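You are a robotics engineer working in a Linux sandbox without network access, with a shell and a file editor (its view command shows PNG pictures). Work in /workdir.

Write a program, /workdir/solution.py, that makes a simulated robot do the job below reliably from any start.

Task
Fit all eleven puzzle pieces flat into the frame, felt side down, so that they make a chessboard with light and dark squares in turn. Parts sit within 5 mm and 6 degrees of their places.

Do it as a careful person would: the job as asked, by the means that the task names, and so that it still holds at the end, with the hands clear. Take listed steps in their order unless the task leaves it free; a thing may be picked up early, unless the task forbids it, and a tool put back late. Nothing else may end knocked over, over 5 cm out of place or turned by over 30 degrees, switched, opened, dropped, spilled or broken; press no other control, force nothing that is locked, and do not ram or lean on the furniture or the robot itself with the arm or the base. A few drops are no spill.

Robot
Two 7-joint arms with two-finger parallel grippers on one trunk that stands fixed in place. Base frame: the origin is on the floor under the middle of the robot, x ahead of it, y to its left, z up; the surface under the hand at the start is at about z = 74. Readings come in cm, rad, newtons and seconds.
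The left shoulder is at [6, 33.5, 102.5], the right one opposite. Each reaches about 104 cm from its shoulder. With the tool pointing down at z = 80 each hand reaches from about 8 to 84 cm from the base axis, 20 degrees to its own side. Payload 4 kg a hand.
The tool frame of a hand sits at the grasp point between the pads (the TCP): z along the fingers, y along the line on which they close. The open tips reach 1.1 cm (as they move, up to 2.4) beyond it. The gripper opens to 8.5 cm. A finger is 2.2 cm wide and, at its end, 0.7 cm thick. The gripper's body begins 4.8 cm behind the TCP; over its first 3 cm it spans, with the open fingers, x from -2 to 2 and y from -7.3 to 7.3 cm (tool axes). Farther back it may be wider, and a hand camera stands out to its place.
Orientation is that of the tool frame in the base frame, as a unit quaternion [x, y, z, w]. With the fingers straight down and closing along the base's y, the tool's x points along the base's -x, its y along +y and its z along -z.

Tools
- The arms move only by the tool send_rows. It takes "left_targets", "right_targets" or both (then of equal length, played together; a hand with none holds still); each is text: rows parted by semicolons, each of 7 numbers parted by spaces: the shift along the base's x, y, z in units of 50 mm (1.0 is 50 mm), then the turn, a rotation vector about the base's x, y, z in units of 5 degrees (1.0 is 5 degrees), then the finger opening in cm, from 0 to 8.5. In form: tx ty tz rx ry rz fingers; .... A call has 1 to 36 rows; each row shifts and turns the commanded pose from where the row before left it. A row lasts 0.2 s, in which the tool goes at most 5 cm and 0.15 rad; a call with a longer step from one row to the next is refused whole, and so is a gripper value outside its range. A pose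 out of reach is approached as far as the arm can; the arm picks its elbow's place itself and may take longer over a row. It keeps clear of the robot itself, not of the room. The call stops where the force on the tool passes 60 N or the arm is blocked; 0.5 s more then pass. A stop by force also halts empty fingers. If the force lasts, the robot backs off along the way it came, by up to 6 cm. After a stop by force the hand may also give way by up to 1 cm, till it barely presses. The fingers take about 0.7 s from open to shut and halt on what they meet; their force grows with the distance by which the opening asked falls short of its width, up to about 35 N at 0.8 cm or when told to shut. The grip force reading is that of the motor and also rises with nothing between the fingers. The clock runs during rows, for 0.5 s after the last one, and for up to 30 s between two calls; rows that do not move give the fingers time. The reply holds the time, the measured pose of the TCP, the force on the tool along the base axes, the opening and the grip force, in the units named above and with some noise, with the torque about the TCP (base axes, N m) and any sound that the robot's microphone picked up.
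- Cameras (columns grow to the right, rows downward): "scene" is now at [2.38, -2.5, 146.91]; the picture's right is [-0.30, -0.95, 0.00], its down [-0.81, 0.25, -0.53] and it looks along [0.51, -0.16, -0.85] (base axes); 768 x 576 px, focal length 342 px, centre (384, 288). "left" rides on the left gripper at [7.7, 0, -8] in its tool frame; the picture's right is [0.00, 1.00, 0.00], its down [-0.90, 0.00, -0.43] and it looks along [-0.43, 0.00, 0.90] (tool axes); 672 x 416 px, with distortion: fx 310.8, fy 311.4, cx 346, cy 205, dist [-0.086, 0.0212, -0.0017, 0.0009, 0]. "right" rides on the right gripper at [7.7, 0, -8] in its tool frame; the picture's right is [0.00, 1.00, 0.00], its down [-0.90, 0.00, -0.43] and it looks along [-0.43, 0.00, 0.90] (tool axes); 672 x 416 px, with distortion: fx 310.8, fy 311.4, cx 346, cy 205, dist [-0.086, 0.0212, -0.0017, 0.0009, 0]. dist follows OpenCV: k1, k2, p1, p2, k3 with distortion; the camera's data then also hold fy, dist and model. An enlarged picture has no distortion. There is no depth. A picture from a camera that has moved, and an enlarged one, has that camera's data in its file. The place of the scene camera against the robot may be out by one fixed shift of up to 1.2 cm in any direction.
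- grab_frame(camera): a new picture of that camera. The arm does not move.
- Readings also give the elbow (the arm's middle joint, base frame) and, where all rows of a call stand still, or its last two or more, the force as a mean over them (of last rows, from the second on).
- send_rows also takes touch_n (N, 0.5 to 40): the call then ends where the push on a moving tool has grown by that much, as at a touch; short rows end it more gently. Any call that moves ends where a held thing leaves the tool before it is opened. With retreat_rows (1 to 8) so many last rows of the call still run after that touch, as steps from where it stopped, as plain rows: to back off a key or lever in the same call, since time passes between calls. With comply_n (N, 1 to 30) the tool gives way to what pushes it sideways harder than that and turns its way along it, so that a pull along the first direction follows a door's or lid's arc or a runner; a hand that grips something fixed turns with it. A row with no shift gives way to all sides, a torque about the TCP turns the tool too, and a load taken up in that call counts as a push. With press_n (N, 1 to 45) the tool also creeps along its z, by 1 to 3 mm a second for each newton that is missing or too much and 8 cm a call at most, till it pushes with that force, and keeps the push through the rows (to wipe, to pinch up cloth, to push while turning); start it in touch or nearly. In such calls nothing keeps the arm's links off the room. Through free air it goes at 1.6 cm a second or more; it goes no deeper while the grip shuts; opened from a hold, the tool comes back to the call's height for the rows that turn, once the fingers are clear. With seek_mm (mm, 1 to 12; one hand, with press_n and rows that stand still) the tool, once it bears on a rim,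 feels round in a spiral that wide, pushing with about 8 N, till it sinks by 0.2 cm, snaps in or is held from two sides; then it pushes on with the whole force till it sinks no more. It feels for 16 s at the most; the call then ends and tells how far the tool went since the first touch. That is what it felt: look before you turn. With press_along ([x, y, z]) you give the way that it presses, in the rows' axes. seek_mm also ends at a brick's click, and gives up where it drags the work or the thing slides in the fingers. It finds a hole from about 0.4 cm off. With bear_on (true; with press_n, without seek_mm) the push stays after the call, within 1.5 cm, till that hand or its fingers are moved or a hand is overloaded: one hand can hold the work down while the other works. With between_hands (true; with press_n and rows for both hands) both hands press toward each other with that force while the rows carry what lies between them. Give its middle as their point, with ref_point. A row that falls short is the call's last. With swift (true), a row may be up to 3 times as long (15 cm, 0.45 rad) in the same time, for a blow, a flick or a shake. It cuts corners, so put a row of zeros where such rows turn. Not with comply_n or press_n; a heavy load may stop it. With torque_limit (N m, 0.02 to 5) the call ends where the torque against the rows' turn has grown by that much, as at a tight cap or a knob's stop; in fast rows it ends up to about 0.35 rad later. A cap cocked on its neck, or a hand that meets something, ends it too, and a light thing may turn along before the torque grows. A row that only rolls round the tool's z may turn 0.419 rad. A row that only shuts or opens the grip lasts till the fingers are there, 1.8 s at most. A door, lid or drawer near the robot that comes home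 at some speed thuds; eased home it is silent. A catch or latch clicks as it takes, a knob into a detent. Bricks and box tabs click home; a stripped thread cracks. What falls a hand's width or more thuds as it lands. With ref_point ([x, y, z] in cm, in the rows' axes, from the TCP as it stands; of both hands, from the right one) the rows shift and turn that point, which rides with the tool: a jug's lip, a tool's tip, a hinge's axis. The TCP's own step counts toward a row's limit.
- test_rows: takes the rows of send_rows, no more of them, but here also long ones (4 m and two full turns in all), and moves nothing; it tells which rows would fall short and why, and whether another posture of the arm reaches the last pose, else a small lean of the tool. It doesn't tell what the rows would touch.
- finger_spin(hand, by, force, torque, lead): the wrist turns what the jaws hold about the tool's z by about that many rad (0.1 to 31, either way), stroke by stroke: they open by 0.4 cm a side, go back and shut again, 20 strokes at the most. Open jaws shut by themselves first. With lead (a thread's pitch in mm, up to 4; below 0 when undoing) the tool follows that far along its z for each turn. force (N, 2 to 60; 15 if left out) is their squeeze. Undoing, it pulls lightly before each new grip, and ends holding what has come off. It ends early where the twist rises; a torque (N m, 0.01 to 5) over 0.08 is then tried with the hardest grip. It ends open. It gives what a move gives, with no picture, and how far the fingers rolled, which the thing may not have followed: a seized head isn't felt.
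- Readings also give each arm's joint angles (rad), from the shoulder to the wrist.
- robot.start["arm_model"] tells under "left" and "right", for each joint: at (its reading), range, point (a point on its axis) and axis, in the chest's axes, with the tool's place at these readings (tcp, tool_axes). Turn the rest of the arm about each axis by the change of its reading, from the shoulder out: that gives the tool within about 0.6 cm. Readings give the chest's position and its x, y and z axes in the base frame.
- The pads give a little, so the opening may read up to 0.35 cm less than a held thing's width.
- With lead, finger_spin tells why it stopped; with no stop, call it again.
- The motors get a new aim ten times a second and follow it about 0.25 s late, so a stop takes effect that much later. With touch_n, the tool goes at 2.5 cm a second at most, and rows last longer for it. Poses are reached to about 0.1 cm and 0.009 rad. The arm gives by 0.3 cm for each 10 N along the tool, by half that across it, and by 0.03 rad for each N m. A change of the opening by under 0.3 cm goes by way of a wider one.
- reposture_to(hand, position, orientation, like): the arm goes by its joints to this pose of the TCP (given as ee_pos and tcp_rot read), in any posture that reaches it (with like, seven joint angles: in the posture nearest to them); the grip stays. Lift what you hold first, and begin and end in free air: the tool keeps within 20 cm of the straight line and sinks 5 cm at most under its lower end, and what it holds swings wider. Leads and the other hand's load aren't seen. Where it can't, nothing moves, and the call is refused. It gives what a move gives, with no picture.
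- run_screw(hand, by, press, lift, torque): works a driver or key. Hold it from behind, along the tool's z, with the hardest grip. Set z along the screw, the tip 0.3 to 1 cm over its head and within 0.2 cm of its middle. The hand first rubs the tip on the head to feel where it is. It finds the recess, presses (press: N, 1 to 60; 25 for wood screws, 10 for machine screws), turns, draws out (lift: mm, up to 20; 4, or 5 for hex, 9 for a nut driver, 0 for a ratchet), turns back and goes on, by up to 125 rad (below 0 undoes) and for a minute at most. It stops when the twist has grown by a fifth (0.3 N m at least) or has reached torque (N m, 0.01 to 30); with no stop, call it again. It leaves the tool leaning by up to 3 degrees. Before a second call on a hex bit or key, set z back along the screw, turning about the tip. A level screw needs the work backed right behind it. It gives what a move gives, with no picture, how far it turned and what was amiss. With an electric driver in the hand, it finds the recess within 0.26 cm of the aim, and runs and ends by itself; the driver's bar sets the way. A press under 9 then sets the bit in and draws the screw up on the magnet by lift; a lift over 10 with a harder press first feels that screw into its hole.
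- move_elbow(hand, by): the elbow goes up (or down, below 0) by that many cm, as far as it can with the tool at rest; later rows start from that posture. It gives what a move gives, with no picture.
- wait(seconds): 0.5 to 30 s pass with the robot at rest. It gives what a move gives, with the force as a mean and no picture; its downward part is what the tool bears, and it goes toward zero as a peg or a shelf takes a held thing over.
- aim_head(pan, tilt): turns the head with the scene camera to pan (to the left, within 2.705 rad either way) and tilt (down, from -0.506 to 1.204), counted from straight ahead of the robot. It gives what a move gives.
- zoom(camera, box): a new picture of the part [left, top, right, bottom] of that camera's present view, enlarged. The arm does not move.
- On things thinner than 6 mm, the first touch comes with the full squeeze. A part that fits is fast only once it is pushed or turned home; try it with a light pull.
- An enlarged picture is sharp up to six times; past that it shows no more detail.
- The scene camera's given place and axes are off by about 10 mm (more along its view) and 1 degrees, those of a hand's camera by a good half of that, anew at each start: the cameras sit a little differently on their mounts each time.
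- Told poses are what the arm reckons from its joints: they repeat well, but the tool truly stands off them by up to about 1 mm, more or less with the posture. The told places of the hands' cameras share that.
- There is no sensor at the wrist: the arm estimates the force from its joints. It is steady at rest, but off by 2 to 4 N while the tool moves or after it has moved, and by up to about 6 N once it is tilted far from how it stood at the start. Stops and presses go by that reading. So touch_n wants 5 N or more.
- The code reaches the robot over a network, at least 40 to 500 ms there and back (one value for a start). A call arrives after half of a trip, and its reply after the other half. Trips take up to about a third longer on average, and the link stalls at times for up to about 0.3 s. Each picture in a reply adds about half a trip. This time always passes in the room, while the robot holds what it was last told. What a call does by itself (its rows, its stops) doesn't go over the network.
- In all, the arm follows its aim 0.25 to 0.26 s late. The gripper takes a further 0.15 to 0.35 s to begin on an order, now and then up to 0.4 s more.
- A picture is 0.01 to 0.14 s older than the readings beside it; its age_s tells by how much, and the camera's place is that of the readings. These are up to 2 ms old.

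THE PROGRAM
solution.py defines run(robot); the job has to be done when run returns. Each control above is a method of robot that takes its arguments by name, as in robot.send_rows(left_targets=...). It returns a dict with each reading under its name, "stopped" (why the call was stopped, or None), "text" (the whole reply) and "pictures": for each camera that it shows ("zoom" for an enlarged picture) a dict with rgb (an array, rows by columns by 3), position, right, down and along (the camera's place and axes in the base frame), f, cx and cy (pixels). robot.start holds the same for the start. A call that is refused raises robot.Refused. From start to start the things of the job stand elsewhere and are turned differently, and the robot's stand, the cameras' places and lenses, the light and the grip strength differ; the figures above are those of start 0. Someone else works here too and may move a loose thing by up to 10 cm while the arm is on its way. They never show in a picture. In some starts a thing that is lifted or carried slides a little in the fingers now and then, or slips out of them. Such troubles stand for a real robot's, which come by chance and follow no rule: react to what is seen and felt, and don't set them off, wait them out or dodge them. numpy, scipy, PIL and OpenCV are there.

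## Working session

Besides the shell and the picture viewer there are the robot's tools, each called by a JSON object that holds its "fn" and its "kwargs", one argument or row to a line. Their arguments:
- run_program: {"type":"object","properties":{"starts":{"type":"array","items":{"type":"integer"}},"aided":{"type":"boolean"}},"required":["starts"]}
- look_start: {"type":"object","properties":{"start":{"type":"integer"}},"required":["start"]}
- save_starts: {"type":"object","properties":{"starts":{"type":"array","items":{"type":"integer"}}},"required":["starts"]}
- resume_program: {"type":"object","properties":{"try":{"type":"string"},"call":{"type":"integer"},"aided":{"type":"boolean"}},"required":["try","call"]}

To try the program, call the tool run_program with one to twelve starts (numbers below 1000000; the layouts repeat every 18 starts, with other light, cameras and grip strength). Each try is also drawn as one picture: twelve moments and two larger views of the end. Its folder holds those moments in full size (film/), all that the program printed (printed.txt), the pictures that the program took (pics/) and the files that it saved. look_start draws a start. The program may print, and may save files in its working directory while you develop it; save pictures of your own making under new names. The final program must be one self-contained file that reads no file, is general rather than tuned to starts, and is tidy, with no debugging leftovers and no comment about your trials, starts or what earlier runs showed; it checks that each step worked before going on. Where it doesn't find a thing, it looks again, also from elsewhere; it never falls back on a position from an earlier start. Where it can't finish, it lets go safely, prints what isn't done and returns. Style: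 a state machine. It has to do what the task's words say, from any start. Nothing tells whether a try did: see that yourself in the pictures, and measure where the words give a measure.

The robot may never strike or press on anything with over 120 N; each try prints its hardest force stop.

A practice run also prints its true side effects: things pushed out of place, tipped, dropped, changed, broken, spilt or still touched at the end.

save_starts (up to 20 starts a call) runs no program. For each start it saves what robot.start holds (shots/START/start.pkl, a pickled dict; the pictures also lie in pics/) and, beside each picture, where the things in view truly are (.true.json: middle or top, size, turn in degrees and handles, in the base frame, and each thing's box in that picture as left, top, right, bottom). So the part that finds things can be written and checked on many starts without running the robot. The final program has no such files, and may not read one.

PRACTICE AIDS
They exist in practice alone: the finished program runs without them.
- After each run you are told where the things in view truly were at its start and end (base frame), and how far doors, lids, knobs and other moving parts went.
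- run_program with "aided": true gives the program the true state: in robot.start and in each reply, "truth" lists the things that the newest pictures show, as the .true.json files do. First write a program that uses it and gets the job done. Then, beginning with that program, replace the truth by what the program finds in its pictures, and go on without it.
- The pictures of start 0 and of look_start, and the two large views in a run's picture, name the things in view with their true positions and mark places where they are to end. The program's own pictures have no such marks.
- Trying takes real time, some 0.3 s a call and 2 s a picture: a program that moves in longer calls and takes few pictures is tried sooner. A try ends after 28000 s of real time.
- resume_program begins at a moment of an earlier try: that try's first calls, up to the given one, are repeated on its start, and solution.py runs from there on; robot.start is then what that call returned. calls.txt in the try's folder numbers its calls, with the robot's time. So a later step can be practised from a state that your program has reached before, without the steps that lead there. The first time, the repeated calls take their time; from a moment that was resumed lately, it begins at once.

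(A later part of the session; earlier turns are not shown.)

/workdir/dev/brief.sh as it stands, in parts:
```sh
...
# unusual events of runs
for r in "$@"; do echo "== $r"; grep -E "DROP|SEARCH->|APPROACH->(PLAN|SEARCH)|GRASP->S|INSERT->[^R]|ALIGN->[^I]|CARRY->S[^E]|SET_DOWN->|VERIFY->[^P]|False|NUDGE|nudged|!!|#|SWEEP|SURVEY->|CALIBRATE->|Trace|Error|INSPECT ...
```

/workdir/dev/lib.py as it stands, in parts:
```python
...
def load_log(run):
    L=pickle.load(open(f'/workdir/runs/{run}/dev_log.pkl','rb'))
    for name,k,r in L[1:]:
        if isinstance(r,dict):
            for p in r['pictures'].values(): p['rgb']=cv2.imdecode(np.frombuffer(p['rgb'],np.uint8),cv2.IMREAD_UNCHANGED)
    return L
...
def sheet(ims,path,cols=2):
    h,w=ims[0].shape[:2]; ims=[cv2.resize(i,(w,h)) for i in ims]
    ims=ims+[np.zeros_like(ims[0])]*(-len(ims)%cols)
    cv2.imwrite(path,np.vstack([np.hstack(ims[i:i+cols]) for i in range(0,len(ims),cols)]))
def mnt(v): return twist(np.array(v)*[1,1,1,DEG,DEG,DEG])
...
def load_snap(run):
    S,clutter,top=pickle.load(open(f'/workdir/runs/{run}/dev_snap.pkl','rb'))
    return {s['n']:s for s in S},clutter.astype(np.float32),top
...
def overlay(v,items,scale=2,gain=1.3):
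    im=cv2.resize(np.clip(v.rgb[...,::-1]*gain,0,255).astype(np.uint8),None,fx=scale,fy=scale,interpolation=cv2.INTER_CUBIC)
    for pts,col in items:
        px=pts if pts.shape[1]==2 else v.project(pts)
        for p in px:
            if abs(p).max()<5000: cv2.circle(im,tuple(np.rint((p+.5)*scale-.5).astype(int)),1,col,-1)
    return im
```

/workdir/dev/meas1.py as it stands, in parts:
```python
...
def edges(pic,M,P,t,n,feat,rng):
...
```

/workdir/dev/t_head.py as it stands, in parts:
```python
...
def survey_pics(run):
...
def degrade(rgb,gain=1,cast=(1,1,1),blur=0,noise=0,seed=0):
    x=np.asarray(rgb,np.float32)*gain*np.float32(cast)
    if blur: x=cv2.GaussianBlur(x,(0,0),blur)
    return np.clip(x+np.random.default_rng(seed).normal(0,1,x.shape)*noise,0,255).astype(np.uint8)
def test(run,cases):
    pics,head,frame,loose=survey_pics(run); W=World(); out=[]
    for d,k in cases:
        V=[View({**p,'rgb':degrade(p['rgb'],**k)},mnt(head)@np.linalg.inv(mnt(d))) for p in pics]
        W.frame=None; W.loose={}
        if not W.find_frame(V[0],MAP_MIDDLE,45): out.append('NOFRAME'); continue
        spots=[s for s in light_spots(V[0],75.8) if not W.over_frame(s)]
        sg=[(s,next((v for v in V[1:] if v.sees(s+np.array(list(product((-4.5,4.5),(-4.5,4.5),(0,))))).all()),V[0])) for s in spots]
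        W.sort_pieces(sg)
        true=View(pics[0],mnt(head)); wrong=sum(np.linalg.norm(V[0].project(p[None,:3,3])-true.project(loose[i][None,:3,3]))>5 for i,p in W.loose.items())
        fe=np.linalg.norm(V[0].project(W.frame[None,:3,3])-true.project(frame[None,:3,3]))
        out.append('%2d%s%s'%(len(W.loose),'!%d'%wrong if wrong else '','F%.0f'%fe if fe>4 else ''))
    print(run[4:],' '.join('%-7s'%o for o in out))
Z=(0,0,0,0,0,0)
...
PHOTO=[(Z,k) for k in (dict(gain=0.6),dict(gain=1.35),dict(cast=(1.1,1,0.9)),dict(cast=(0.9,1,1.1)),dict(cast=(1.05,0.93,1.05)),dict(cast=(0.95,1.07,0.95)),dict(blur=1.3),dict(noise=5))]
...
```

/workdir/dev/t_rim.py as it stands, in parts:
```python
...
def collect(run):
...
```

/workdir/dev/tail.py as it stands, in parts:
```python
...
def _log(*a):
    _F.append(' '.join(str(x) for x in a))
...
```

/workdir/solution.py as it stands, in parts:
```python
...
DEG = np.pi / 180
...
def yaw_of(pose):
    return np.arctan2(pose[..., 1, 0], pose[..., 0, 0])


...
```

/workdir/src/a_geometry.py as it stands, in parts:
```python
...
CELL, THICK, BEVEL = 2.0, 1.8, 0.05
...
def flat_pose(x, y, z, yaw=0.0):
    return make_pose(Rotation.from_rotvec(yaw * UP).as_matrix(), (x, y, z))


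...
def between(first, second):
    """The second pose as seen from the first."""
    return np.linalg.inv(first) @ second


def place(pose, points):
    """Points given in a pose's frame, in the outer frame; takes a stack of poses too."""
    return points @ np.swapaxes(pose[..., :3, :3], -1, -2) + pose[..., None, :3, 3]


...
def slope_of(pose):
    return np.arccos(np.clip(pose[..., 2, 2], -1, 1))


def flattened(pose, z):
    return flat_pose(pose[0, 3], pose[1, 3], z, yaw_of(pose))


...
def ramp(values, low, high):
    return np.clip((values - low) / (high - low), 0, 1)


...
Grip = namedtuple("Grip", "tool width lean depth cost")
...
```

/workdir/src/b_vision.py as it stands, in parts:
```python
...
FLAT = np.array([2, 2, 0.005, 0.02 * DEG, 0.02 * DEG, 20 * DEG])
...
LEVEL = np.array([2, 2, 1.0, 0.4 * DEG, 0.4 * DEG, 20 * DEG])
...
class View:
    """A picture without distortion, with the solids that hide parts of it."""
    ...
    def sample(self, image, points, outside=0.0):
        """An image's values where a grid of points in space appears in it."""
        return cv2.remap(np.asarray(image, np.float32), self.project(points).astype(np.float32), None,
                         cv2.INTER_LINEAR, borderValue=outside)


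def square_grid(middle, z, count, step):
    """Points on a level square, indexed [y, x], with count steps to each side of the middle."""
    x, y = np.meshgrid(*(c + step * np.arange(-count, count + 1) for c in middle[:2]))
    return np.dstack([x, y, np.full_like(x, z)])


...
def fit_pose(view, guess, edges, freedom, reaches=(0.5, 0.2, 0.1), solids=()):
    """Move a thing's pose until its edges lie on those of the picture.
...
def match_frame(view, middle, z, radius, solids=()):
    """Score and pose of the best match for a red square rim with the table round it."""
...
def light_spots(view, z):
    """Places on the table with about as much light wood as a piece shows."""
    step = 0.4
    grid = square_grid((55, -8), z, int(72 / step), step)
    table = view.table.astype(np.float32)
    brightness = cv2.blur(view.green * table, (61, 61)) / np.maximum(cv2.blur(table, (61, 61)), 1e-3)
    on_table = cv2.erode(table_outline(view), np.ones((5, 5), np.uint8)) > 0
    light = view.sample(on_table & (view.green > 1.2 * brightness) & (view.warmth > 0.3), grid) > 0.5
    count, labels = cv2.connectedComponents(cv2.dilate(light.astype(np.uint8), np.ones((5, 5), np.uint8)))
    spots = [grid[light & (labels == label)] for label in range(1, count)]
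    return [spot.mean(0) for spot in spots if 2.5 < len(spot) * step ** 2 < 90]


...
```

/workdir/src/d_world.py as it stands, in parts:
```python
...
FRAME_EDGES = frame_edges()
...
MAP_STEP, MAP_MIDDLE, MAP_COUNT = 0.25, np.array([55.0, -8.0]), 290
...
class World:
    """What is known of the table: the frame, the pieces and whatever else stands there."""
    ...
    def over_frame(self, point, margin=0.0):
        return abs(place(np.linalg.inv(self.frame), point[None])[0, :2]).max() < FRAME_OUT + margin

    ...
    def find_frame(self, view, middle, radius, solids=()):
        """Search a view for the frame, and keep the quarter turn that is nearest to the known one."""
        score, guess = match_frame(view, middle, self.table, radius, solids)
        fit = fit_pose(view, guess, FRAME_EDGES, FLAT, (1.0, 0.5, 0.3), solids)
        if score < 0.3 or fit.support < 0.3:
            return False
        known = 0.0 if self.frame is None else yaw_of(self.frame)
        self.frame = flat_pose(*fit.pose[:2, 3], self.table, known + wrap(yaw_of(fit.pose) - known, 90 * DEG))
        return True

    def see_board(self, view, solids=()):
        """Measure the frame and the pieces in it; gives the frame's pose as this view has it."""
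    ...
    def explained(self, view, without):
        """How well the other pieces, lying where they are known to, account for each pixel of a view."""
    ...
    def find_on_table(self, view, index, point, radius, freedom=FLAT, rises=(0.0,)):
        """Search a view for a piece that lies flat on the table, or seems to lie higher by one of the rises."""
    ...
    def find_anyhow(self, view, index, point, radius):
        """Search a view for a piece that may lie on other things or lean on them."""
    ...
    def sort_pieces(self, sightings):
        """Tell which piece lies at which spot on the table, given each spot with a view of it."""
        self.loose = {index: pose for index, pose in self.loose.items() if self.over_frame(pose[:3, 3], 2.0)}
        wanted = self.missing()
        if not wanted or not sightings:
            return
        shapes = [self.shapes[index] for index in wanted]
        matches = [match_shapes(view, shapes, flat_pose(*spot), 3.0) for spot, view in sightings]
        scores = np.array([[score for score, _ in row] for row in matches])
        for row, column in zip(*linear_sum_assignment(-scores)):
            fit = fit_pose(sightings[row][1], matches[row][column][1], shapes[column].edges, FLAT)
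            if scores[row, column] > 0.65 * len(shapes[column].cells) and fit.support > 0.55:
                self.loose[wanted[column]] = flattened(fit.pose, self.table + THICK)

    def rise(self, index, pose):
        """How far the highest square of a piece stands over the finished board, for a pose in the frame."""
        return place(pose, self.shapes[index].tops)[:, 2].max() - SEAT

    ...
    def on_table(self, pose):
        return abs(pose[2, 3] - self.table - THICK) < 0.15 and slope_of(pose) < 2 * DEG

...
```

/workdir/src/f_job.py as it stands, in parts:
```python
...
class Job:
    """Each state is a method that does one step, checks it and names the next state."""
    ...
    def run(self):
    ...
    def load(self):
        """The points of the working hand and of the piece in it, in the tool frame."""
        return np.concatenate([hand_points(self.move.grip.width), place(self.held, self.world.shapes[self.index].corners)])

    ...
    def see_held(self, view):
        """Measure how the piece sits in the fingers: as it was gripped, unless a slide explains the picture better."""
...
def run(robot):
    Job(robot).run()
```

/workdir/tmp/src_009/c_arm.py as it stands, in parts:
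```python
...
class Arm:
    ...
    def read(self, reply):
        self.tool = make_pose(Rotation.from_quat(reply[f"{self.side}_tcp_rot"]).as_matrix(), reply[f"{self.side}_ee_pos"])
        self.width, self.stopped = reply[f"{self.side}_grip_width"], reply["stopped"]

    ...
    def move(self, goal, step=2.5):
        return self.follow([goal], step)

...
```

```bash
cd /workdir && python - <<'EOF'
p='src/d_world.py'; s=open(p).read()
old=s[s.index("            fit = fit_pose(sightings[row][1], matches"):s.index("    def rise(")]
new='''            (_, view), (score, guess), shape = sightings[row], matches[row][column], shapes[column]
            if score > 0.65 * len(shape.cells) and fit_pose(view, guess, shape.edges, LEVEL).support > 0.6:
                self.loose[wanted[column]] = flattened(fit_pose(view, guess, shape.edges, FLAT).pose, self.table + THICK)

'''
s=s.replace(old,new); open(p,'w').write(s)
p='src/b_vision.py'; s=open(p).read()
s=s.replace('''    light = view.sample(on_table & (view.green > 1.2 * brightness) & (view.warmth > 0.3), grid) > 0.5
''','''    wood = (view.green > 1.2 * brightness) & (view.warmth > np.where(view.green > 215, 0.15, 0.3))    # glare pales it
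    light = view.sample(on_table & wood, grid) > 0.5
''')
open(p,'w').write(s)
EOF
sed -i 's/for o in out))$/for o in out),flush=True)/' dev/t_head.py
cat > dev/t_photo.py <<'EOF'
exec(open('/workdir/dev/t_head.py').read().split("if __name__")[0])
exec(open('/workdir/dev/t_rim.py').read().split("def test")[0].split("import os")[1])
def approach_views(run):
    path=f'/workdir/tmp/app_{run}.pkl'
    if os.path.exists(path): return pickle.load(open(path,'rb'))
    L=load_log(run); S,_,_=load_snap(run); out=[]
    for l in open(f'/workdir/runs/{run}/dev_log.txt'):
        if l.startswith('APPROACH->GRASP'):
            a,b=map(int,l.split()[2].split('-')); n=[n for n in S if a<=n<=b][-1]; out.append((S[n],L[n][2]['pictures']['zoom']))
    pickle.dump(out,open(path,'wb')); return out
class J: see_held=Job.see_held
def test(run):
    W=World(); txt=run[4:]; A=approach_views(run); C=collect(run)[::3]; ref={}
    for _,k in [(0,{})]+PHOTO:
        bad=[0,0,0]; err=[]
        for s,pic in A+C:
            v=View({**pic,'rgb':degrade(pic['rgb'],**k)},s['mount'],s['solids']); W.table,W.frame,W.loose,W.seated=s['table'],s['frame'],dict(s['loose']),dict(s['seated']); i=s['index']
            if i in W.loose:
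                if W.on_table(W.loose[i]): bad[0]+=W.find_on_table(v,i,W.loose[i][:3,3],3.0) is None
            elif s['held'] is not None:
                j=J(); j.world=W; j.index=i; j.held=s['held']; j.gripped=s['gripped']; j.arm=J(); j.arm.tool=s['tool']; j.move=J(); j.move.grip=Grip(*s['grip'])
                ok=j.see_held(v); b=W.see_board(v,[(s['tool']@j.held,W.shapes[i].boxes)]); bad[1]+=not ok; bad[2]+=b is None
                if ok and b is not None:
                    p=between(b,s['tool']@j.held)[:2,3]; err.append(np.linalg.norm(p-ref.setdefault(s['n'],p)))
        txt+='  %d/%d/%d %.2f'%(*bad,max(err,default=9))
    print(txt,flush=True)
if __name__=='__main__':
    from multiprocessing import Pool
    runs=sorted(os.path.basename(r) for r in glob.glob('/workdir/runs/009*')+glob.glob('/workdir/runs/010*'))
    with Pool(2) as p: p.map(test,runs)
EOF
python dev/t_head.py GEO | awk '{printf "%s | ",$0; if(NR%2==0) print ""}' | tr -s ' ';  python dev/t_head.py PHOTO | awk '{printf "%s | ",$0; if(NR%2==0) print ""}' | tr -s ' '; time python dev/t_photo.py
```

```text
start19 11 11 NOFRAME 11 11 11 11 11 11 | start22 11 11 11 11 11 11 11 11 11 | 
start21 11 11 11 10 11 11 11 11 11 | start23 11 10 11 11 10 11 11 11 11 | 
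start28 11 11 11 11 11 11 11 11 11 | start25 11 10 11 10 9 11 11 11 11 | 
start29 11 11 11 9 11 11 11 11 11 | start26 11 11 11 10 11 11 11 11 11 | 
start30 11 11 11 11 11 11 11 11 11 | start32 11 11 NOFRAME 11 10F4 11 11 11 11 | 
start33 11 11 NOFRAME 11 10 11 11 11 11 | start31 11 11 11 11 11 11 11 11 11 | 
start34 11 11 11 11 11 11 11 11 11 | start35 11 11 11 11 11 11 11 11 11 | 
start19 11 11 11 11 11 11 11 11 | start22 11 11 11 11 11 11 11 11 | 
start21 11 11 11 11 11 11 11 11 | start23 11 11 11 11 11 11 10 11 | 
start25 11 11 11 11 11 11 11 11 | start28 11 11 11 11 11 11 11 11 | 
start26 11 11 11 11 9 11 11 9 | start29 11 11 11 11 11 11 11 11 | 
start30 11 11 11 11 NOFRAME 11 11 11 | start32 11 11 11 11 11 11 11 11 | 
start31 11 11 11 11 11 11 11 11 | start33 11 11 11 11 11 11 11 11 | 
start34 11 11 11 11 11 11 11 11 | start35 11 11 11 11 NOFRAME 11 11 11 | 
start22  0/0/0 0.00  0/0/0 0.01  0/0/0 0.00  0/0/0 0.00  0/0/0 0.00  0/0/0 0.00  0/0/0 0.00  0/0/0 0.02  0/0/0 0.01
start19  0/0/0 0.00  0/0/0 0.01  0/0/0 0.01  0/0/0 0.01  0/0/0 0.01  0/0/0 0.01  0/0/0 0.01  0/0/0 0.01  0/0/0 0.02
start23  1/0/0 0.00  1/0/0 0.01  1/0/0 0.00  1/0/0 0.00  1/0/0 0.00  1/0/0 0.00  1/0/0 0.00  1/0/0 0.03  1/0/0 0.02
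start21  0/0/0 0.00  0/0/0 0.06  0/0/0 0.00  0/0/0 0.02  0/0/0 0.01  0/0/0 0.02  0/0/0 0.02  0/0/0 0.09  1/0/0 0.10
start25  0/0/0 0.00  0/0/0 0.01  0/0/0 0.00  0/0/0 0.00  0/0/0 0.00  0/0/0 0.00  0/0/0 0.00  0/0/0 0.01  0/0/0 0.03
start28  0/0/0 0.00  0/0/0 0.03  0/0/0 0.00  0/0/0 0.01  0/0/0 0.02  0/0/0 0.03  0/0/0 0.03  0/0/0 0.16  0/0/0 0.01
start26  0/0/0 0.00  0/0/0 0.02  0/0/0 0.00  0/0/0 0.00  0/0/0 0.00  0/0/0 0.00  0/0/0 0.00  0/0/0 0.07  0/0/0 0.01
start29  0/0/0 0.00  0/0/0 0.01  1/0/0 0.01  0/0/0 0.01  0/0/0 0.04  0/0/0 0.01  0/0/0 0.04  0/0/0 0.01  0/0/0 0.04
start30  0/0/0 0.00  0/0/0 0.00  0/0/0 0.00  0/0/0 0.01  0/0/0 0.01  0/0/0 0.02  0/0/0 0.01  0/0/0 0.01  0/0/0 0.02
start31  0/0/0 0.00  0/0/0 0.00  0/0/0 0.01  0/0/0 0.00  0/0/0 0.00  2/0/1 0.02  0/0/0 0.00  0/0/0 0.20  0/0/0 0.01
start32  0/0/0 0.00  0/0/0 0.02  0/0/0 0.01  0/0/0 0.01  0/0/0 0.01  1/0/1 0.01  0/0/0 0.01  0/0/0 0.01  0/0/0 0.02
start34  0/0/0 0.00  0/0/0 0.02  0/0/0 0.00  0/0/0 0.01  0/0/0 0.01  0/0/0 0.01  0/0/0 0.01  0/0/0 0.07  0/0/0 0.01
start33  0/0/0 0.00  0/0/0 0.00  0/0/0 0.00  0/0/0 0.00  0/0/0 0.00  0/0/0 0.00  0/0/0 0.00  0/0/0 0.01  0/0/0 0.02
start35  0/0/0 0.00  0/0/0 0.01  0/0/0 0.01  0/0/0 0.00  0/0/0 0.00  0/0/0 0.00  0/0/0 0.00  0/0/0 0.00  0/0/0 0.02
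real	2m35.299s
user	4m29.700s
sys	0m1.131s
```

```bash
cd /workdir && cat > tmp/r8.py <<'EOF'
exec(open('/workdir/dev/t_head.py').read().split("if __name__")[0])
for run in ('009_start19','010_start32','010_start33','010_start28'):
    pics,head,frame,loose=survey_pics(run); o=run
    for dz in (0,-3,-5,5):
        v=View(pics[0],mnt(head)@flat_pose(0,0,-dz)); sc,g=match_frame(v,MAP_MIDDLE,74,45)
        o+=' | %d: %.2f flat %.2f level %.2f'%(dz,sc,*(fit_pose(v,g,FRAME_EDGES,fr,(1.0,0.5,0.3)).support for fr in (FLAT,LEVEL)))
    print(o)
EOF
python tmp/r8.py
```

```text
009_start19 | 0: 0.64 flat 0.97 level 1.00 | -3: 0.61 flat 0.49 level 1.00 | -5: 0.51 flat 0.24 level 1.00 | 5: 0.36 flat 0.50 level 1.00
010_start32 | 0: 0.67 flat 0.81 level 0.96 | -3: 0.68 flat 0.40 level 0.96 | -5: 0.60 flat 0.28 level 0.96 | 5: 0.43 flat 0.45 level 0.96
010_start33 | 0: 0.70 flat 1.00 level 1.00 | -3: 0.70 flat 0.50 level 1.00 | -5: 0.62 flat 0.24 level 1.00 | 5: 0.46 flat 0.48 level 1.00
010_start28 | 0: 0.68 flat 1.00 level 1.00 | -3: 0.69 flat 0.49 level 1.00 | -5: 0.57 flat 0.48 level 1.00 | 5: 0.42 flat 0.50 level 0.50
```

```bash
cd /workdir && python - <<'EOF'
p='src/d_world.py'; s=open(p).read()
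old=s[s.index("        fit = fit_pose(view, guess, FRAME_EDGES, FLAT"):s.index("        known = 0.0 if self.frame is None")]
new='''        fit, check = (fit_pose(view, guess, FRAME_EDGES, freedom, (1.0, 0.5, 0.3), solids) for freedom in (FLAT, LEVEL))
        if score < 0.25 or check.support < 0.4:
            return False
'''
s=s.replace(old,new); open(p,'w').write(s)
EOF
cat > dev/shift.py <<'EOF'


# ===== development: corrupt what the program knows, as if things had been moved =====
_done = set()
def _once(key, cond):
    if key in _done or not cond: return False
    _done.add(key); _log('!! CORRUPT', key); return True
_carry, _plan = Job.carry, Job.plan
def _shifted(p, x, y, a): return flat_pose(p[0, 3] + x, p[1, 3] + y, p[2, 3], yaw_of(p) + a * DEG)
def _carry2(j):
    w = j.world; n = len(w.seated)
    for k, d in ((0, (-6, 7, 4)), (3, (2.0, 0.1, 0)), (5, (-7, -7, -20)), (7, (0.3, -3.9, 0)), (9, (1, 1, 3))):
        if _once(('frame', k, d), n == k and j.move.spot is None): w.frame = w.frame @ flat_pose(d[0], d[1], 0, d[2] * DEG)
    return _carry(j)
def _plan2(j):
    w = j.world; n = len(w.seated)
    if _once('forget', n == 2): w.loose.pop(max(w.loose, key=lambda i: w.loose[i][1, 3]))
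    if _once('far', n == 6):
        for i in w.loose: w.loose[i] = _shifted(w.loose[i], 0, 19 if w.loose[i][1, 3] > -8 else 0, 40) if w.loose[i][1, 3] > -8 else w.loose[i]
    return _plan(j)
Job.carry, Job.plan = _carry2, _plan2
EOF
cat > build.sh <<'EOF'
#!/bin/bash
# ./build.sh dev|drop|shift|final
cd /workdir; cat src/[a-y]_*.py > solution.py
if [ "$1" != final ]; then cat dev/tail.py >> solution.py; fi
if [ -f "dev/$1.py" ]; then cat dev/$1.py >> solution.py; fi
python -m py_compile solution.py && wc -l solution.py
EOF
./build.sh shift
```

```text
1831 solution.py
```

{"fn": "run_program", "kwargs": {
  "starts": [1,16],
  "aided": true
}}

```text
start 1: the program ran to its end; ended at 294 s after 177 calls; force stops 0; side effects: none; picture: runs/011_start1/film.png
truly, at the start (base frame, cm): puzzle frame middle [42.0, -15.4, 74.8], turned -97.0 degrees; puzzle piece middle [31.8, -36.2, 74.9], turned -116.0 degrees; puzzle piece middle [44.6, -41.6, 74.9], turned 159.0 degrees; puzzle piece middle [66.7, -20.7, 74.9], turned -151.0 degrees; puzzle piece middle [43.9, 12.9, 74.9], turned -103.0 degrees; puzzle piece middle [51.4, -32.7, 74.9], turned 70.0 degrees; puzzle piece middle [52.9, 24.9, 74.9], turned -139.0 degrees; puzzle piece middle [32.1, 22.7, 74.9], turned -120.0 degrees; puzzle piece middle [32.2, -52.4, 74.9], turned 147.0 degrees; puzzle piece middle [55.1, 11.6, 74.9], turned 175.0 degrees; puzzle piece middle [62.4, -6.3, 74.9], turned 53.0 degrees; puzzle piece middle [33.0, 6.1, 74.9], turned -89.0 degrees; trackball ball middle [55.8, -44.7, 76.5], turned 141.0 degrees; small dish middle [55.8, -44.7, 75.1], turned -127.0 degrees
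truly, at the end (base frame, cm): puzzle frame middle [42.0, -15.4, 74.8], turned -97.0 degrees; puzzle piece middle [31.8, -36.2, 74.9], turned -116.0 degrees; puzzle piece middle [44.6, -41.6, 74.9], turned 159.0 degrees; puzzle piece middle [66.7, -20.7, 74.9], turned -151.0 degrees; puzzle piece middle [36.6, -10.6, 75.7], turned 172.0 degrees; puzzle piece middle [51.4, -32.7, 74.9], turned 70.0 degrees; puzzle piece middle [52.9, 24.9, 74.9], turned -139.0 degrees; puzzle piece middle [32.1, 22.7, 74.9], turned -120.0 degrees; puzzle piece middle [32.2, -52.4, 74.9], turned 147.0 degrees; puzzle piece middle [55.1, 11.6, 74.9], turned 175.0 degrees; puzzle piece middle [62.4, -6.3, 74.9], turned 53.0 degrees; puzzle piece middle [37.3, -20.9, 75.7], turned 173.0 degrees; trackball ball middle [55.8, -44.7, 76.5], turned 141.0 degrees; small dish middle [55.8, -44.7, 75.1], turned -127.0 degrees; new gear middle [44.7, -66.0, 76.0], turned -90.0 degrees; gear cover middle [34.7, -70.0, 75.3], turned -90.0 degrees
1 of 11 pieces lie in their places.
Piece .D/DL/.D/.L slipped in the fingers or out of them.
Piece .D/DL/.D/.L slipped in the fingers or out of them.
2 of 11 pieces lie in their places.
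m()
           ~~~~~~~~~~~~~~^^
  File "solution.py", line 1487, in make_room
    _, gap = world.puzzle.best_pose(self.index, world.seated, alone=True)
             ~~~~~~~~~~~~~~~~~~~~~~^^^^^^^^^^^^^^^^^^^^^^^^^^^^^^^^^^^^^^
  File "solution.py", line 1758, in g
    r = f(self, *a, **k); after(self, r, *a, **k); return r
  File "solution.py", line 322, in best_pose
    closing = self.closing[rows][:, free].reshape(len(rows), -1)
ValueError: cannot reshape array of size 0 into shape (0,newaxis)

start 16: the program ran to its end; ended at 1379 s after 976 calls; force stops 0; side effects: none; picture: runs/011_start16/film.png
truly, at the start (base frame, cm): puzzle frame middle [59.5, -7.0, 74.8], turned 106.0 degrees; puzzle piece middle [78.4, -24.7, 74.9], turned 52.0 degrees; puzzle piece middle [53.4, -48.9, 74.9], turned -120.0 degrees; puzzle piece middle [39.0, -24.8, 74.9], turned -96.0 degrees; puzzle piece middle [41.8, 13.4, 74.9], turned -14.0 degrees; puzzle piece middle [49.7, -29.6, 74.9], turned -57.0 degrees; puzzle piece middle [52.0, 16.3, 74.9], turned -28.0 degrees; puzzle piece middle [61.4, 12.5, 74.9], turned 81.0 degrees; puzzle piece middle [37.5, -41.1, 74.9], turned 38.0 degrees; puzzle piece middle [70.6, 24.8, 74.9], turned -78.0 degrees; puzzle piece middle [36.3, -0.5, 74.9], turned -178.0 degrees; puzzle piece middle [37.8, -13.5, 74.9], turned 52.0 degrees; trackball ball middle [64.5, -42.5, 76.5], turned 155.0 degrees; small dish middle [64.5, -42.5, 75.1], turned -113.0 degrees
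truly, at the end (base frame, cm): puzzle frame middle [59.5, -7.0, 74.8], turned 106.0 degrees; puzzle piece middle [55.8, -10.9, 75.7], turned -2.0 degrees; puzzle piece middle [60.0, -12.0, 75.7], turned -2.0 degrees; puzzle piece middle [64.9, -17.8, 76.0], turned 11.0 degrees; puzzle piece middle [66.4, -9.1, 75.7], turned 16.0 degrees; puzzle piece middle [49.7, -29.6, 74.9], turned -57.0 degrees; puzzle piece middle [52.0, 16.3, 74.9], turned -28.0 degrees; puzzle piece middle [61.4, 12.5, 74.9], turned 81.0 degrees; puzzle piece middle [63.5, -2.6, 75.7], turned 16.0 degrees; puzzle piece middle [53.3, -3.5, 75.7], turned 16.0 degrees; puzzle piece middle [57.2, -2.5, 75.7], turned 15.0 degrees; puzzle piece middle [61.7, -0.1, 75.7], turned 16.0 degrees; new gear middle [49.7, -61.0, 76.0], turned -90.0 degrees; gear cover middle [39.7, -65.0, 75.3], turned -90.0 degrees; gear holder middle [49.7, -65.0, 75.0], turned -90.0 degrees; output gear middle [49.7, -69.0, 76.9], turned -90.0 degrees
1 of 11 pieces lie in their places.
2 of 11 pieces lie in their places.
2 of 11 pieces lie in their places.
3 of 11 pieces lie in their places.
4 of 11 pieces lie in their places.
5 of 11 pieces lie in their places.
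6 of 11 pieces lie in their places.
7 of 11 pieces lie in their places.
Not finished (too many tries at SEARCH). Pieces not in the frame: .L.L/LDLD, LD/DL/L./D., LD/DL/.D, .D./DLD/.DL.
```

```bash
cd /workdir && sed -n '/SURVEY->PLAN/,$p' runs/011_start1/dev_log.txt | sed -E 's/ q \[.*//; s/inhand \[[^]]*\]//; s/stopped in row.*//; s/calls //; s/ t[0-9]+ r[0-9]+//' | grep -vE "best|RELEASE->|ALIGN->INS" | cut -c1-130 | head -48; echo; sed -n '/SURVEY->PLAN/,$p' runs/011_start16/dev_log.txt | sed -E 's/ q \[.*//; s/inhand \[[^]]*\]//; s/stopped in row.*//; s/calls //; s/ t[0-9]+ r[0-9]+//; s/truth.*//' | grep -vE "best|RELEASE->|ALIGN->INS|GRASP->CARRY|APPROACH->GRASP|INSERT->REL" | cut -c1-120 | sed -n '1,100p'
```

```text
SURVEY->PLAN 56-65 frame (41.99 -15.37 73.98 y172.4 s0.0) missing []
PLAN->APPROACH 66-65 piece 10 left w3.9 lean10 depth0.78 drop0.00 spot False at (33.06 6.12 75.78 y-88.4 s0.0)
APPROACH->GRASP 66-69 (32.93 6.13 75.78 y-89.5 s0.0) truth [33.0, 6.1, 74.9] y-89.0 t0
GRASP->CARRY 70-77 width 3.95
!! CORRUPT ('frame', 0, (-6, 7, 4))
CARRY->ALIGN 78-79 
   both 80 False  board False
ALIGN->CARRY 80-82 
CARRY->ALIGN 83-84 
   both 85 [-0.01 +0.04 +0.4d z+2.82 s0.3]  board (42.02 -15.37 73.97 y172.2 s0.1)
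   both 89 [-0.12 -0.11 +0.4d z+2.17 s0.5]  board (42.01 -15.36 73.98 y172.2 s0.1)
   both 92 [-0.07 -0.09 -0.2d z+0.19 s0.2]  board (41.99 -15.36 73.98 y172.2 s0.1)
INSERT->RELEASE 91-94 
   file 10 [-0.02 +0.06 +0.2d z+0.04 s0.0] True
VERIFY->PLAN 97-97 10:-0.02,+0.06,+0.2 truth [37.3, -20.9, 75.7] y173.0 t0
PLAN->APPROACH 98-97 piece 3 left w3.9 lean0 depth0.78 drop0.00 spot False at (43.81 13.01 75.78 y-102.7 s0.0)
APPROACH->GRASP 98-101 (43.78 13.00 75.78 y-103.7 s0.0) truth [43.9, 12.9, 74.9] y-103.0 t0
GRASP->CARRY 102-107 width 3.95
   # 109 send_rows z80.90 F [-0.8, 0.7, -0.6] g 2.65 
CARRY->SLIPPED 108-109 
SLIPPED->SEARCH 110-111 
   file 3 [-1.95 -12.70 +42.9d z-0.80 s0.0] False
SEARCH->PLAN 112-114 (40.17 1.72 75.78 y-144.9 s0.0) truth [40.2, 1.7, 74.9] y-145.0 t0
PLAN->APPROACH 115-114 piece 3 left w3.9 lean0 depth0.78 drop0.00 spot False at (40.17 1.72 75.78 y-144.9 s0.0)
APPROACH->GRASP 115-118 (40.09 1.77 75.78 y-145.0 s0.0) truth [40.2, 1.7, 74.9] y-145.0 t0
GRASP->CARRY 119-126 width 3.95
CARRY->SLIPPED 127-128 
SLIPPED->SEARCH 129-130 
   file 3 [-0.58 -1.94 +12.8d z+0.44 s11.0] False
SEARCH->PLAN 131-133 (37.36 -8.78 77.02 y-175.0 s11.0) truth [37.4, -8.7, 76.2] y-174.0 t8
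PLAN->APPROACH 134-133 piece 3 left w3.9 lean0 depth0.78 drop0.00 spot False at (37.36 -8.78 77.02 y-175.0 s11.0)
APPROACH->GRASP 134-137 (37.38 -8.93 77.28 y-174.6 s6.4) truth [37.4, -8.7, 76.2] y-174.0 t8
GRASP->CARRY 138-145 width 3.92
CARRY->ALIGN 146-147 
   both 148 [+0.07 +0.12 +0.6d z+2.77 s0.3]  board (41.95 -15.38 73.92 y172.2 s0.1)
   both 152 [-0.12 +0.08 -0.2d z+2.12 s0.3]  board (41.92 -15.36 73.94 y172.1 s0.1)
   both 157 [-0.18 +0.17 -0.4d z+0.32 s0.2]  board (41.93 -15.38 73.94 y172.2 s0.1)
INSERT->RELEASE 156-159 
   file 3 [-0.01 +0.02 -0.2d z+0.17 s0.4] True
VERIFY->PLAN 162-162 10:-0.03,+0.08,+0.0 3:-0.01,+0.02,-0.2 truth [36.6, -10.6, 75.7] y172.0 t0
!! CORRUPT forget
PLAN->SWEEP 163-162 
   file 5 [-8.96 +16.26 +78.4d z+0.31 s9.1] False
SWEEP->PLAN 163-177 (48.83 -31.55 76.89 y-109.4 s9.1) truth [51.4, -32.7, 74.9] y70.0 t0
Traceback (most recent call last):
  File "solution.py", line 1805, in run
    _JOB.append(Job(_Rec(robot))); _JOB[0].run()
                                   ~~~~~~~~~~~^^

SURVEY->PLAN 72-80 frame (59.51 -7.03 74.04 y15.5 s0.0) missing []
PLAN->APPROACH 81-80 piece 0 right w3.9 lean18 depth0.78 drop0.00 spot False at (78.47 -24.88 75.84 y52.5 s0.0)
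!! CORRUPT ('frame', 0, (-6, 7, 4))
CARRY->ALIGN 93-94 
   both 95 False  board False
ALIGN->CARRY 95-97 
CARRY->ALIGN 98-99 
   both 100 [+0.15 -0.24 +0.1d z+2.48 s0.5]  board (59.66 -7.04 74.18 y15.6 s0.3)
   both 104 [+0.11 +0.15 -0.2d z+2.11 s0.3]  board (59.64 -7.03 74.18 y15.6 s0.3)
   both 109 [+0.13 +0.03 -0.1d z+0.08 s0.3]  board (59.65 -7.03 74.19 y15.6 s0.2)
   file 0 [-0.10 +0.02 +0.0d z-0.09 s0.4] True
VERIFY->PLAN 114-114 0:-0.10,+0.02,+0.0 
PLAN->APPROACH 115-114 piece 1 right w5.9 lean0 depth0.78 drop0.00 spot False at (53.27 -48.98 75.84 y-119.8 s0.0)
CARRY->ALIGN 129-132 
   both 133 [-0.07 -0.03 -0.4d z+2.65 s0.3]  board (59.69 -6.98 74.11 y15.6 s0.4)
   both 137 [+0.04 +0.05 +0.7d z+2.11 s0.1]  board (59.67 -6.99 74.13 y15.6 s0.3)
   both 142 [-0.01 +0.07 +0.8d z+0.05 s0.3]  board (59.72 -6.96 74.10 y15.5 s0.2)
   file 1 [-0.01 -0.00 -0.2d z-0.01 s0.4] True
VERIFY->PLAN 147-147 0:-0.11,+0.02,+0.4 1:-0.01,-0.00,-0.2 
!! CORRUPT forget
PLAN->SWEEP 148-147 
   file 8 [+0.13 -7.80 +97.0d z+0.91 s37.3] False
SWEEP->PLAN 148-150 (55.72 -10.98 77.55 y112.6 s37.3) 
PLAN->APPROACH 151-150 piece 8 right w5.9 lean31 depth0.78 drop0.00 spot False at (55.72 -10.98 77.55 y112.6 s37.3)
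APPROACH->PLAN 151-153 (55.76 -10.66 77.61 y123.2 s59.5) 
PLAN->NUDGE 154-153 piece 8
   nudged 8 [+0.26 -7.50 +107.5d z+0.97 s59.5] -> [+0.19 -5.50 +87.5d z+0.97 s59.5]
NUDGE->VERIFY 154-160 
   file 8 [+0.00 -7.86 +91.4d z+0.32 s2.0] False
VERIFY->PLAN 161-161 0:-0.10,+0.02,+0.3 1:+0.02,+0.01,-0.2 
PLAN->NUDGE 162-161 piece 8
   nudged 8 [+0.00 -7.86 +91.4d z+0.32 s2.0] -> [+0.00 -5.86 +71.4d z+0.32 s2.0]
   # 165 send_rows z78.93 F [-0.2, 0.4, 0.2] g 4.91 
NUDGE->VERIFY 162-167 
VERIFY->SEARCH 168-168 0:-0.10,+0.02,+0.3 1:+0.02,+0.01,-0.2 
SEARCH->SURVEY 169-177 
SURVEY->PLAN 178-186 frame (59.63 -7.00 74.04 y15.7 s0.0) missing []
PLAN->APPROACH 187-186 piece 8 left w3.9 lean0 depth0.78 drop0.00 spot False at (70.80 24.77 75.84 y-78.3 s0.0)
CARRY->ALIGN 199-200 
   both 201 [+0.00 -0.07 -1.0d z+2.71 s0.6]  board (59.64 -6.95 73.94 y16.2 s0.3)
   both 205 False  board (59.64 -6.95 73.94 y16.2 s0.3)
ALIGN->CARRY 201-207 
CARRY->SET_DOWN 208-209 
   # 212 send_rows z77.48 F [-0.6, 0.5, 3.4] g 3.94 
SET_DOWN->PLAN 210-214 (69.54 24.43 75.84 y20.3 s0.0) 
PLAN->APPROACH 215-214 piece 8 left w3.9 lean0 depth0.78 drop0.00 spot False at (69.54 24.43 75.84 y20.3 s0.0)
CARRY->ALIGN 224-225 
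   both 226 [+0.12 +0.08 +0.2d z+2.67 s0.6]  board (59.66 -6.96 74.04 y16.0 s0.3)
   both 228 [+0.13 -0.13 -0.1d z+2.14 s0.1]  board (59.68 -6.97 74.05 y16.0 s0.4)
   both 230 False  board (59.68 -6.97 74.05 y16.0 s0.4)
INSERT->ALIGN 229-231 
   both 232 [+0.09 -0.11 -0.1d z+2.61 s0.4]  board (59.66 -6.96 74.06 y16.0 s0.3)
   both 237 False  board (59.66 -6.96 74.06 y16.0 s0.3)
INSERT->ALIGN 236-238 
   both 239 [+0.02 -0.18 -0.1d z+2.60 s0.2]  board (59.65 -6.97 74.05 y16.0 s0.3)
   both 243 [+0.20 -0.01 +0.4d z+2.04 s0.2]  board (59.67 -6.96 74.06 y16.0 s0.4)
   both 248 False  board (59.67 -6.96 74.06 y16.0 s0.4)
INSERT->ALIGN 247-249 
   both 250 [+0.19 -0.05 -0.0d z+2.69 s0.4]  board (59.67 -6.99 74.05 y16.0 s0.3)
   both 254 [+0.00 -0.21 -0.0d z+2.05 s0.4]  board (59.66 -6.98 74.05 y16.0 s0.3)
   both 259 False  board (59.66 -6.98 74.05 y16.0 s0.3)
INSERT->ALIGN 258-260 
   both 261 [+0.05 -0.22 +0.0d z+2.64 s0.2]  board (59.69 -6.98 74.05 y16.0 s0.3)
   both 266 [+0.22 -0.21 -0.1d z+0.09 s0.0]  board (59.68 -7.03 74.06 y16.1 s0.4)
   file 8 [-0.03 +0.04 +0.1d z+0.09 s0.6] True
VERIFY->PLAN 271-271 0:-0.10,+0.02,+0.3 1:+0.02,+0.01,-0.2 8:-0.03,+0.04,+0.1 
PLAN->APPROACH 272-271 piece 10 left w3.9 lean0 depth0.78 drop0.00 spot False at (44.18 -13.25 75.84 y54.2 s0.0)
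!! CORRUPT ('frame', 3, (2.0, 0.1, 0))
CARRY->ALIGN 284-285 
   both 286 False  board (59.68 -7.03 74.06 y16.1 s0.4)
ALIGN->CARRY 286-288 
CARRY->ALIGN 289-290 
   both 291 [-0.14 +0.12 -0.0d z+2.64 s0.5]  board (59.63 -6.97 74.01 y16.1 s0.5)
   both 295 [-0.21 -0.17 -0.1d z+2.20 s0.3]  board (59.65 -7.00 74.00 y16.1 s0.5)
   both 300 [-0.18 -0.06 +0.2d z+0.05 s0.1]  board (59.67 -7.03 74.02 y16.0 s0.4)
   file 10 [+0.07 +0.07 -0.1d z+0.10 s0.3] True
VERIFY->PLAN 305-305 0:-0.10,+0.02,+0.3 1:+0.02,+0.01,-0.2 8:-0.07,+0.07,-0.3 10:+0.07,+0.07,-0.1 
PLAN->APPROACH 306-305 piece 9 right w5.9 lean0 depth1.35 drop0.00 spot False at (36.30 -0.50 75.84 y-177.5 s0.0)
CARRY->ALIGN 320-321 
   both 322 [+0.01 +0.03 +1.3d z+2.60 s1.0]  board (59.52 -7.05 74.13 y15.6 s0.7)
   both 326 [-0.02 -0.14 -0.2d z+2.14 s0.1]  board (59.52 -7.05 74.17 y15.6 s0.7)
   both 331 [-0.02 -0.16 -0.4d z+0.23 s0.2]  board (59.50 -7.07 74.13 y15.6 s0.6)
   file 9 [+0.03 -0.02 -0.6d z+0.06 s0.3] True
VERIFY->PLAN 336-336 0:-0.10,+0.02,+0.3 1:+0.02,+0.01,-0.2 8:-0.07,+0.11,-0.3 10:+0.05,+0.06,-0.4 9:+0.03,-0.02,-0.6 
PLAN->APPROACH 337-336 piece 7 left w1.9 lean25 depth0.78 drop0.00 spot False at (37.34 -41.19 75.84 y38.3 s0.0)
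!! CORRUPT ('frame', 5, (-7, -7, -20))
CARRY->ALIGN 351-352 
   both 353 False  board (59.50 -7.07 74.13 y15.6 s0.6)
ALIGN->CARRY 353-355 
CARRY->SET_DOWN 356-357 
SET_DOWN->PLAN 358-362 (72.42 3.49 75.84 y19.9 s0.0) 
PLAN->APPROACH 363-362 piece 7 left w1.9 lean37 depth0.78 drop0.00 spot False at (72.42 3.49 75.84 y19.9 s0.0)
CARRY->ALIGN 375-376 
   both 377 False  board (59.50 -7.07 74.13 y15.6 s0.6)
ALIGN->CARRY 377-379 
CARRY->SET_DOWN 380-381 
   # 384 send_rows z77.58 F [-1.5, 3.1, 3.5] g 1.91 
SET_DOWN->PLAN 382-386 (72.54 0.51 75.84 y20.0 s0.0) 
PLAN->APPROACH 387-386 piece 7 left w1.9 lean18 depth0.78 drop0.00 spot False at (72.54 0.51 75.84 y20.0 s0.0)
CARRY->ALIGN 399-400 
```

```bash
cd /workdir && cat > dev/t_any.py <<'EOF'
exec(open('/workdir/dev/lib.py').read())
import os,re
def search_views(run):
    path=f'/workdir/tmp/any_{run}.pkl'
    if os.path.exists(path): return pickle.load(open(path,'rb'))
    L=load_log(run); S,clutter,top=load_snap(run); out=[]
    for l in open(f'/workdir/runs/{run}/dev_log.txt'):
        if l.startswith(('SEARCH->','SWEEP->')):
            a,b=map(int,l.split()[2].split('-'))
            out+=[(S[n],L[n][2]['pictures']['zoom'],l.strip()) for n in S if a<=n<=b]
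    pickle.dump(out,open(path,'wb')); return out
def prepare(W,s,pic):
    W.table,W.frame,W.loose,W.seated=s['table'],s['frame'],dict(s['loose']),dict(s['seated'])
    v=View(pic,s['mount'],s['solids']); told=v.told; point=told[:3,3]+told[:3,2]*23; point[2]=W.table+THICK
    if W.over_frame(point,8): W.see_board(v)
    return v,point
EOF
cat > tmp/r9.py <<'EOF'
exec(open('/workdir/dev/t_any.py').read())
W=World(); ims=[]
for run in ('008_start0','009_start19','009_start21','010_start28','010_start34','011_start1','011_start16'):
    if not os.path.exists(f'runs/{run}/dev_snap.pkl'): print('no snap',run); continue
    for s,pic,l in search_views(run):
        if run=='011_start16' and s['n']>180: continue
        v,point=prepare(W,s,pic); i=s['index']; p=W.find_anyhow(v,i,point,12)
        if p is None: print(run,s['n'],i,None); continue
        sh=W.shapes[i]; pts=place(p,sh.tops[:,None]+square_grid((0,0),0,2,0.35).reshape(-1,3)); ex=v.sample(W.explained(v,i),pts).mean(1)
        col=np.where(sh.light,v.sample(v.light,pts).mean(1),v.sample(v.dark,pts).mean(1))*v.sample(ramp(v.warmth,0.07,0.19),pts).mean(1)
        print(run,s['n'],i,'slope %2.0f z %.1f'%(slope_of(p)/DEG,p[2,3]),'colour %.2f min %.2f explained %.2f'%(col.mean(),col.min(),ex.mean()),'own %.2f'%(col*(1-ex)).mean())
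        if l.startswith('SWEEP'): ims.append(overlay(v,[(place(p,sh.edges[:,:3]),(0,0,255))],1,1.0))
sheet(ims,'tmp/a.png',2)
EOF
python tmp/r9.py
```

```text
008_start0 86 0 slope  1 z 77.5 colour 0.98 min 0.86 explained 0.24 own 0.73
008_start0 136 8 slope 31 z 77.4 colour 0.97 min 0.89 explained 0.00 own 0.97
008_start0 184 10 slope  4 z 76.4 colour 0.98 min 0.92 explained 0.00 own 0.98
008_start0 215 7 slope  6 z 78.1 colour 0.99 min 0.98 explained 0.35 own 0.65
008_start0 263 4 slope  4 z 76.5 colour 0.98 min 0.90 explained 0.00 own 0.98
008_start0 294 3 slope 15 z 76.9 colour 0.99 min 0.96 explained 0.00 own 0.99
008_start0 341 6 slope 14 z 78.4 colour 0.97 min 0.86 explained 0.47 own 0.51
008_start0 394 1 slope 17 z 77.7 colour 0.99 min 0.98 explained 0.00 own 0.99
008_start0 444 9 slope  8 z 78.1 colour 0.96 min 0.84 explained 0.46 own 0.52
008_start0 489 2 slope 55 z 77.4 colour 0.99 min 0.98 explained 0.04 own 0.95
008_start0 541 5 slope 24 z 78.0 colour 0.98 min 0.94 explained 0.00 own 0.98
009_start19 217 7 slope  0 z 75.8 colour 1.00 min 0.99 explained 0.00 own 1.00
009_start21 308 1 slope 17 z 78.7 colour 1.00 min 1.00 explained 0.18 own 0.82
009_start21 460 6 slope 10 z 76.4 colour 0.96 min 0.83 explained 0.00 own 0.96
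010_start28 140 4 slope  4 z 76.1 colour 1.00 min 1.00 explained 0.00 own 1.00
010_start28 307 6 slope  0 z 75.8 colour 1.00 min 1.00 explained 0.00 own 1.00
010_start28 350 0 slope  0 z 75.8 colour 0.97 min 0.85 explained 0.00 own 0.97
010_start34 109 1 slope  0 z 75.8 colour 0.94 min 0.82 explained 0.00 own 0.94
010_start34 193 7 slope  3 z 76.2 colour 0.98 min 0.91 explained 0.00 own 0.98
010_start34 330 4 slope  8 z 78.2 colour 0.98 min 0.90 explained 0.25 own 0.73
011_start1 114 3 slope  0 z 75.8 colour 1.00 min 1.00 explained 0.00 own 1.00
011_start1 133 3 slope 11 z 77.0 colour 0.96 min 0.81 explained 0.00 own 0.96
011_start1 165 5 None
011_start1 168 5 None
011_start1 171 5 None
011_start1 174 5 None
011_start1 177 5 slope  9 z 76.8 colour 0.77 min 0.00 explained 0.45 own 0.33
011_start16 150 8 slope 37 z 77.6 colour 0.97 min 0.89 explained 0.95 own 0.05
011_start16 171 8 None
011_start16 177 8 None
```

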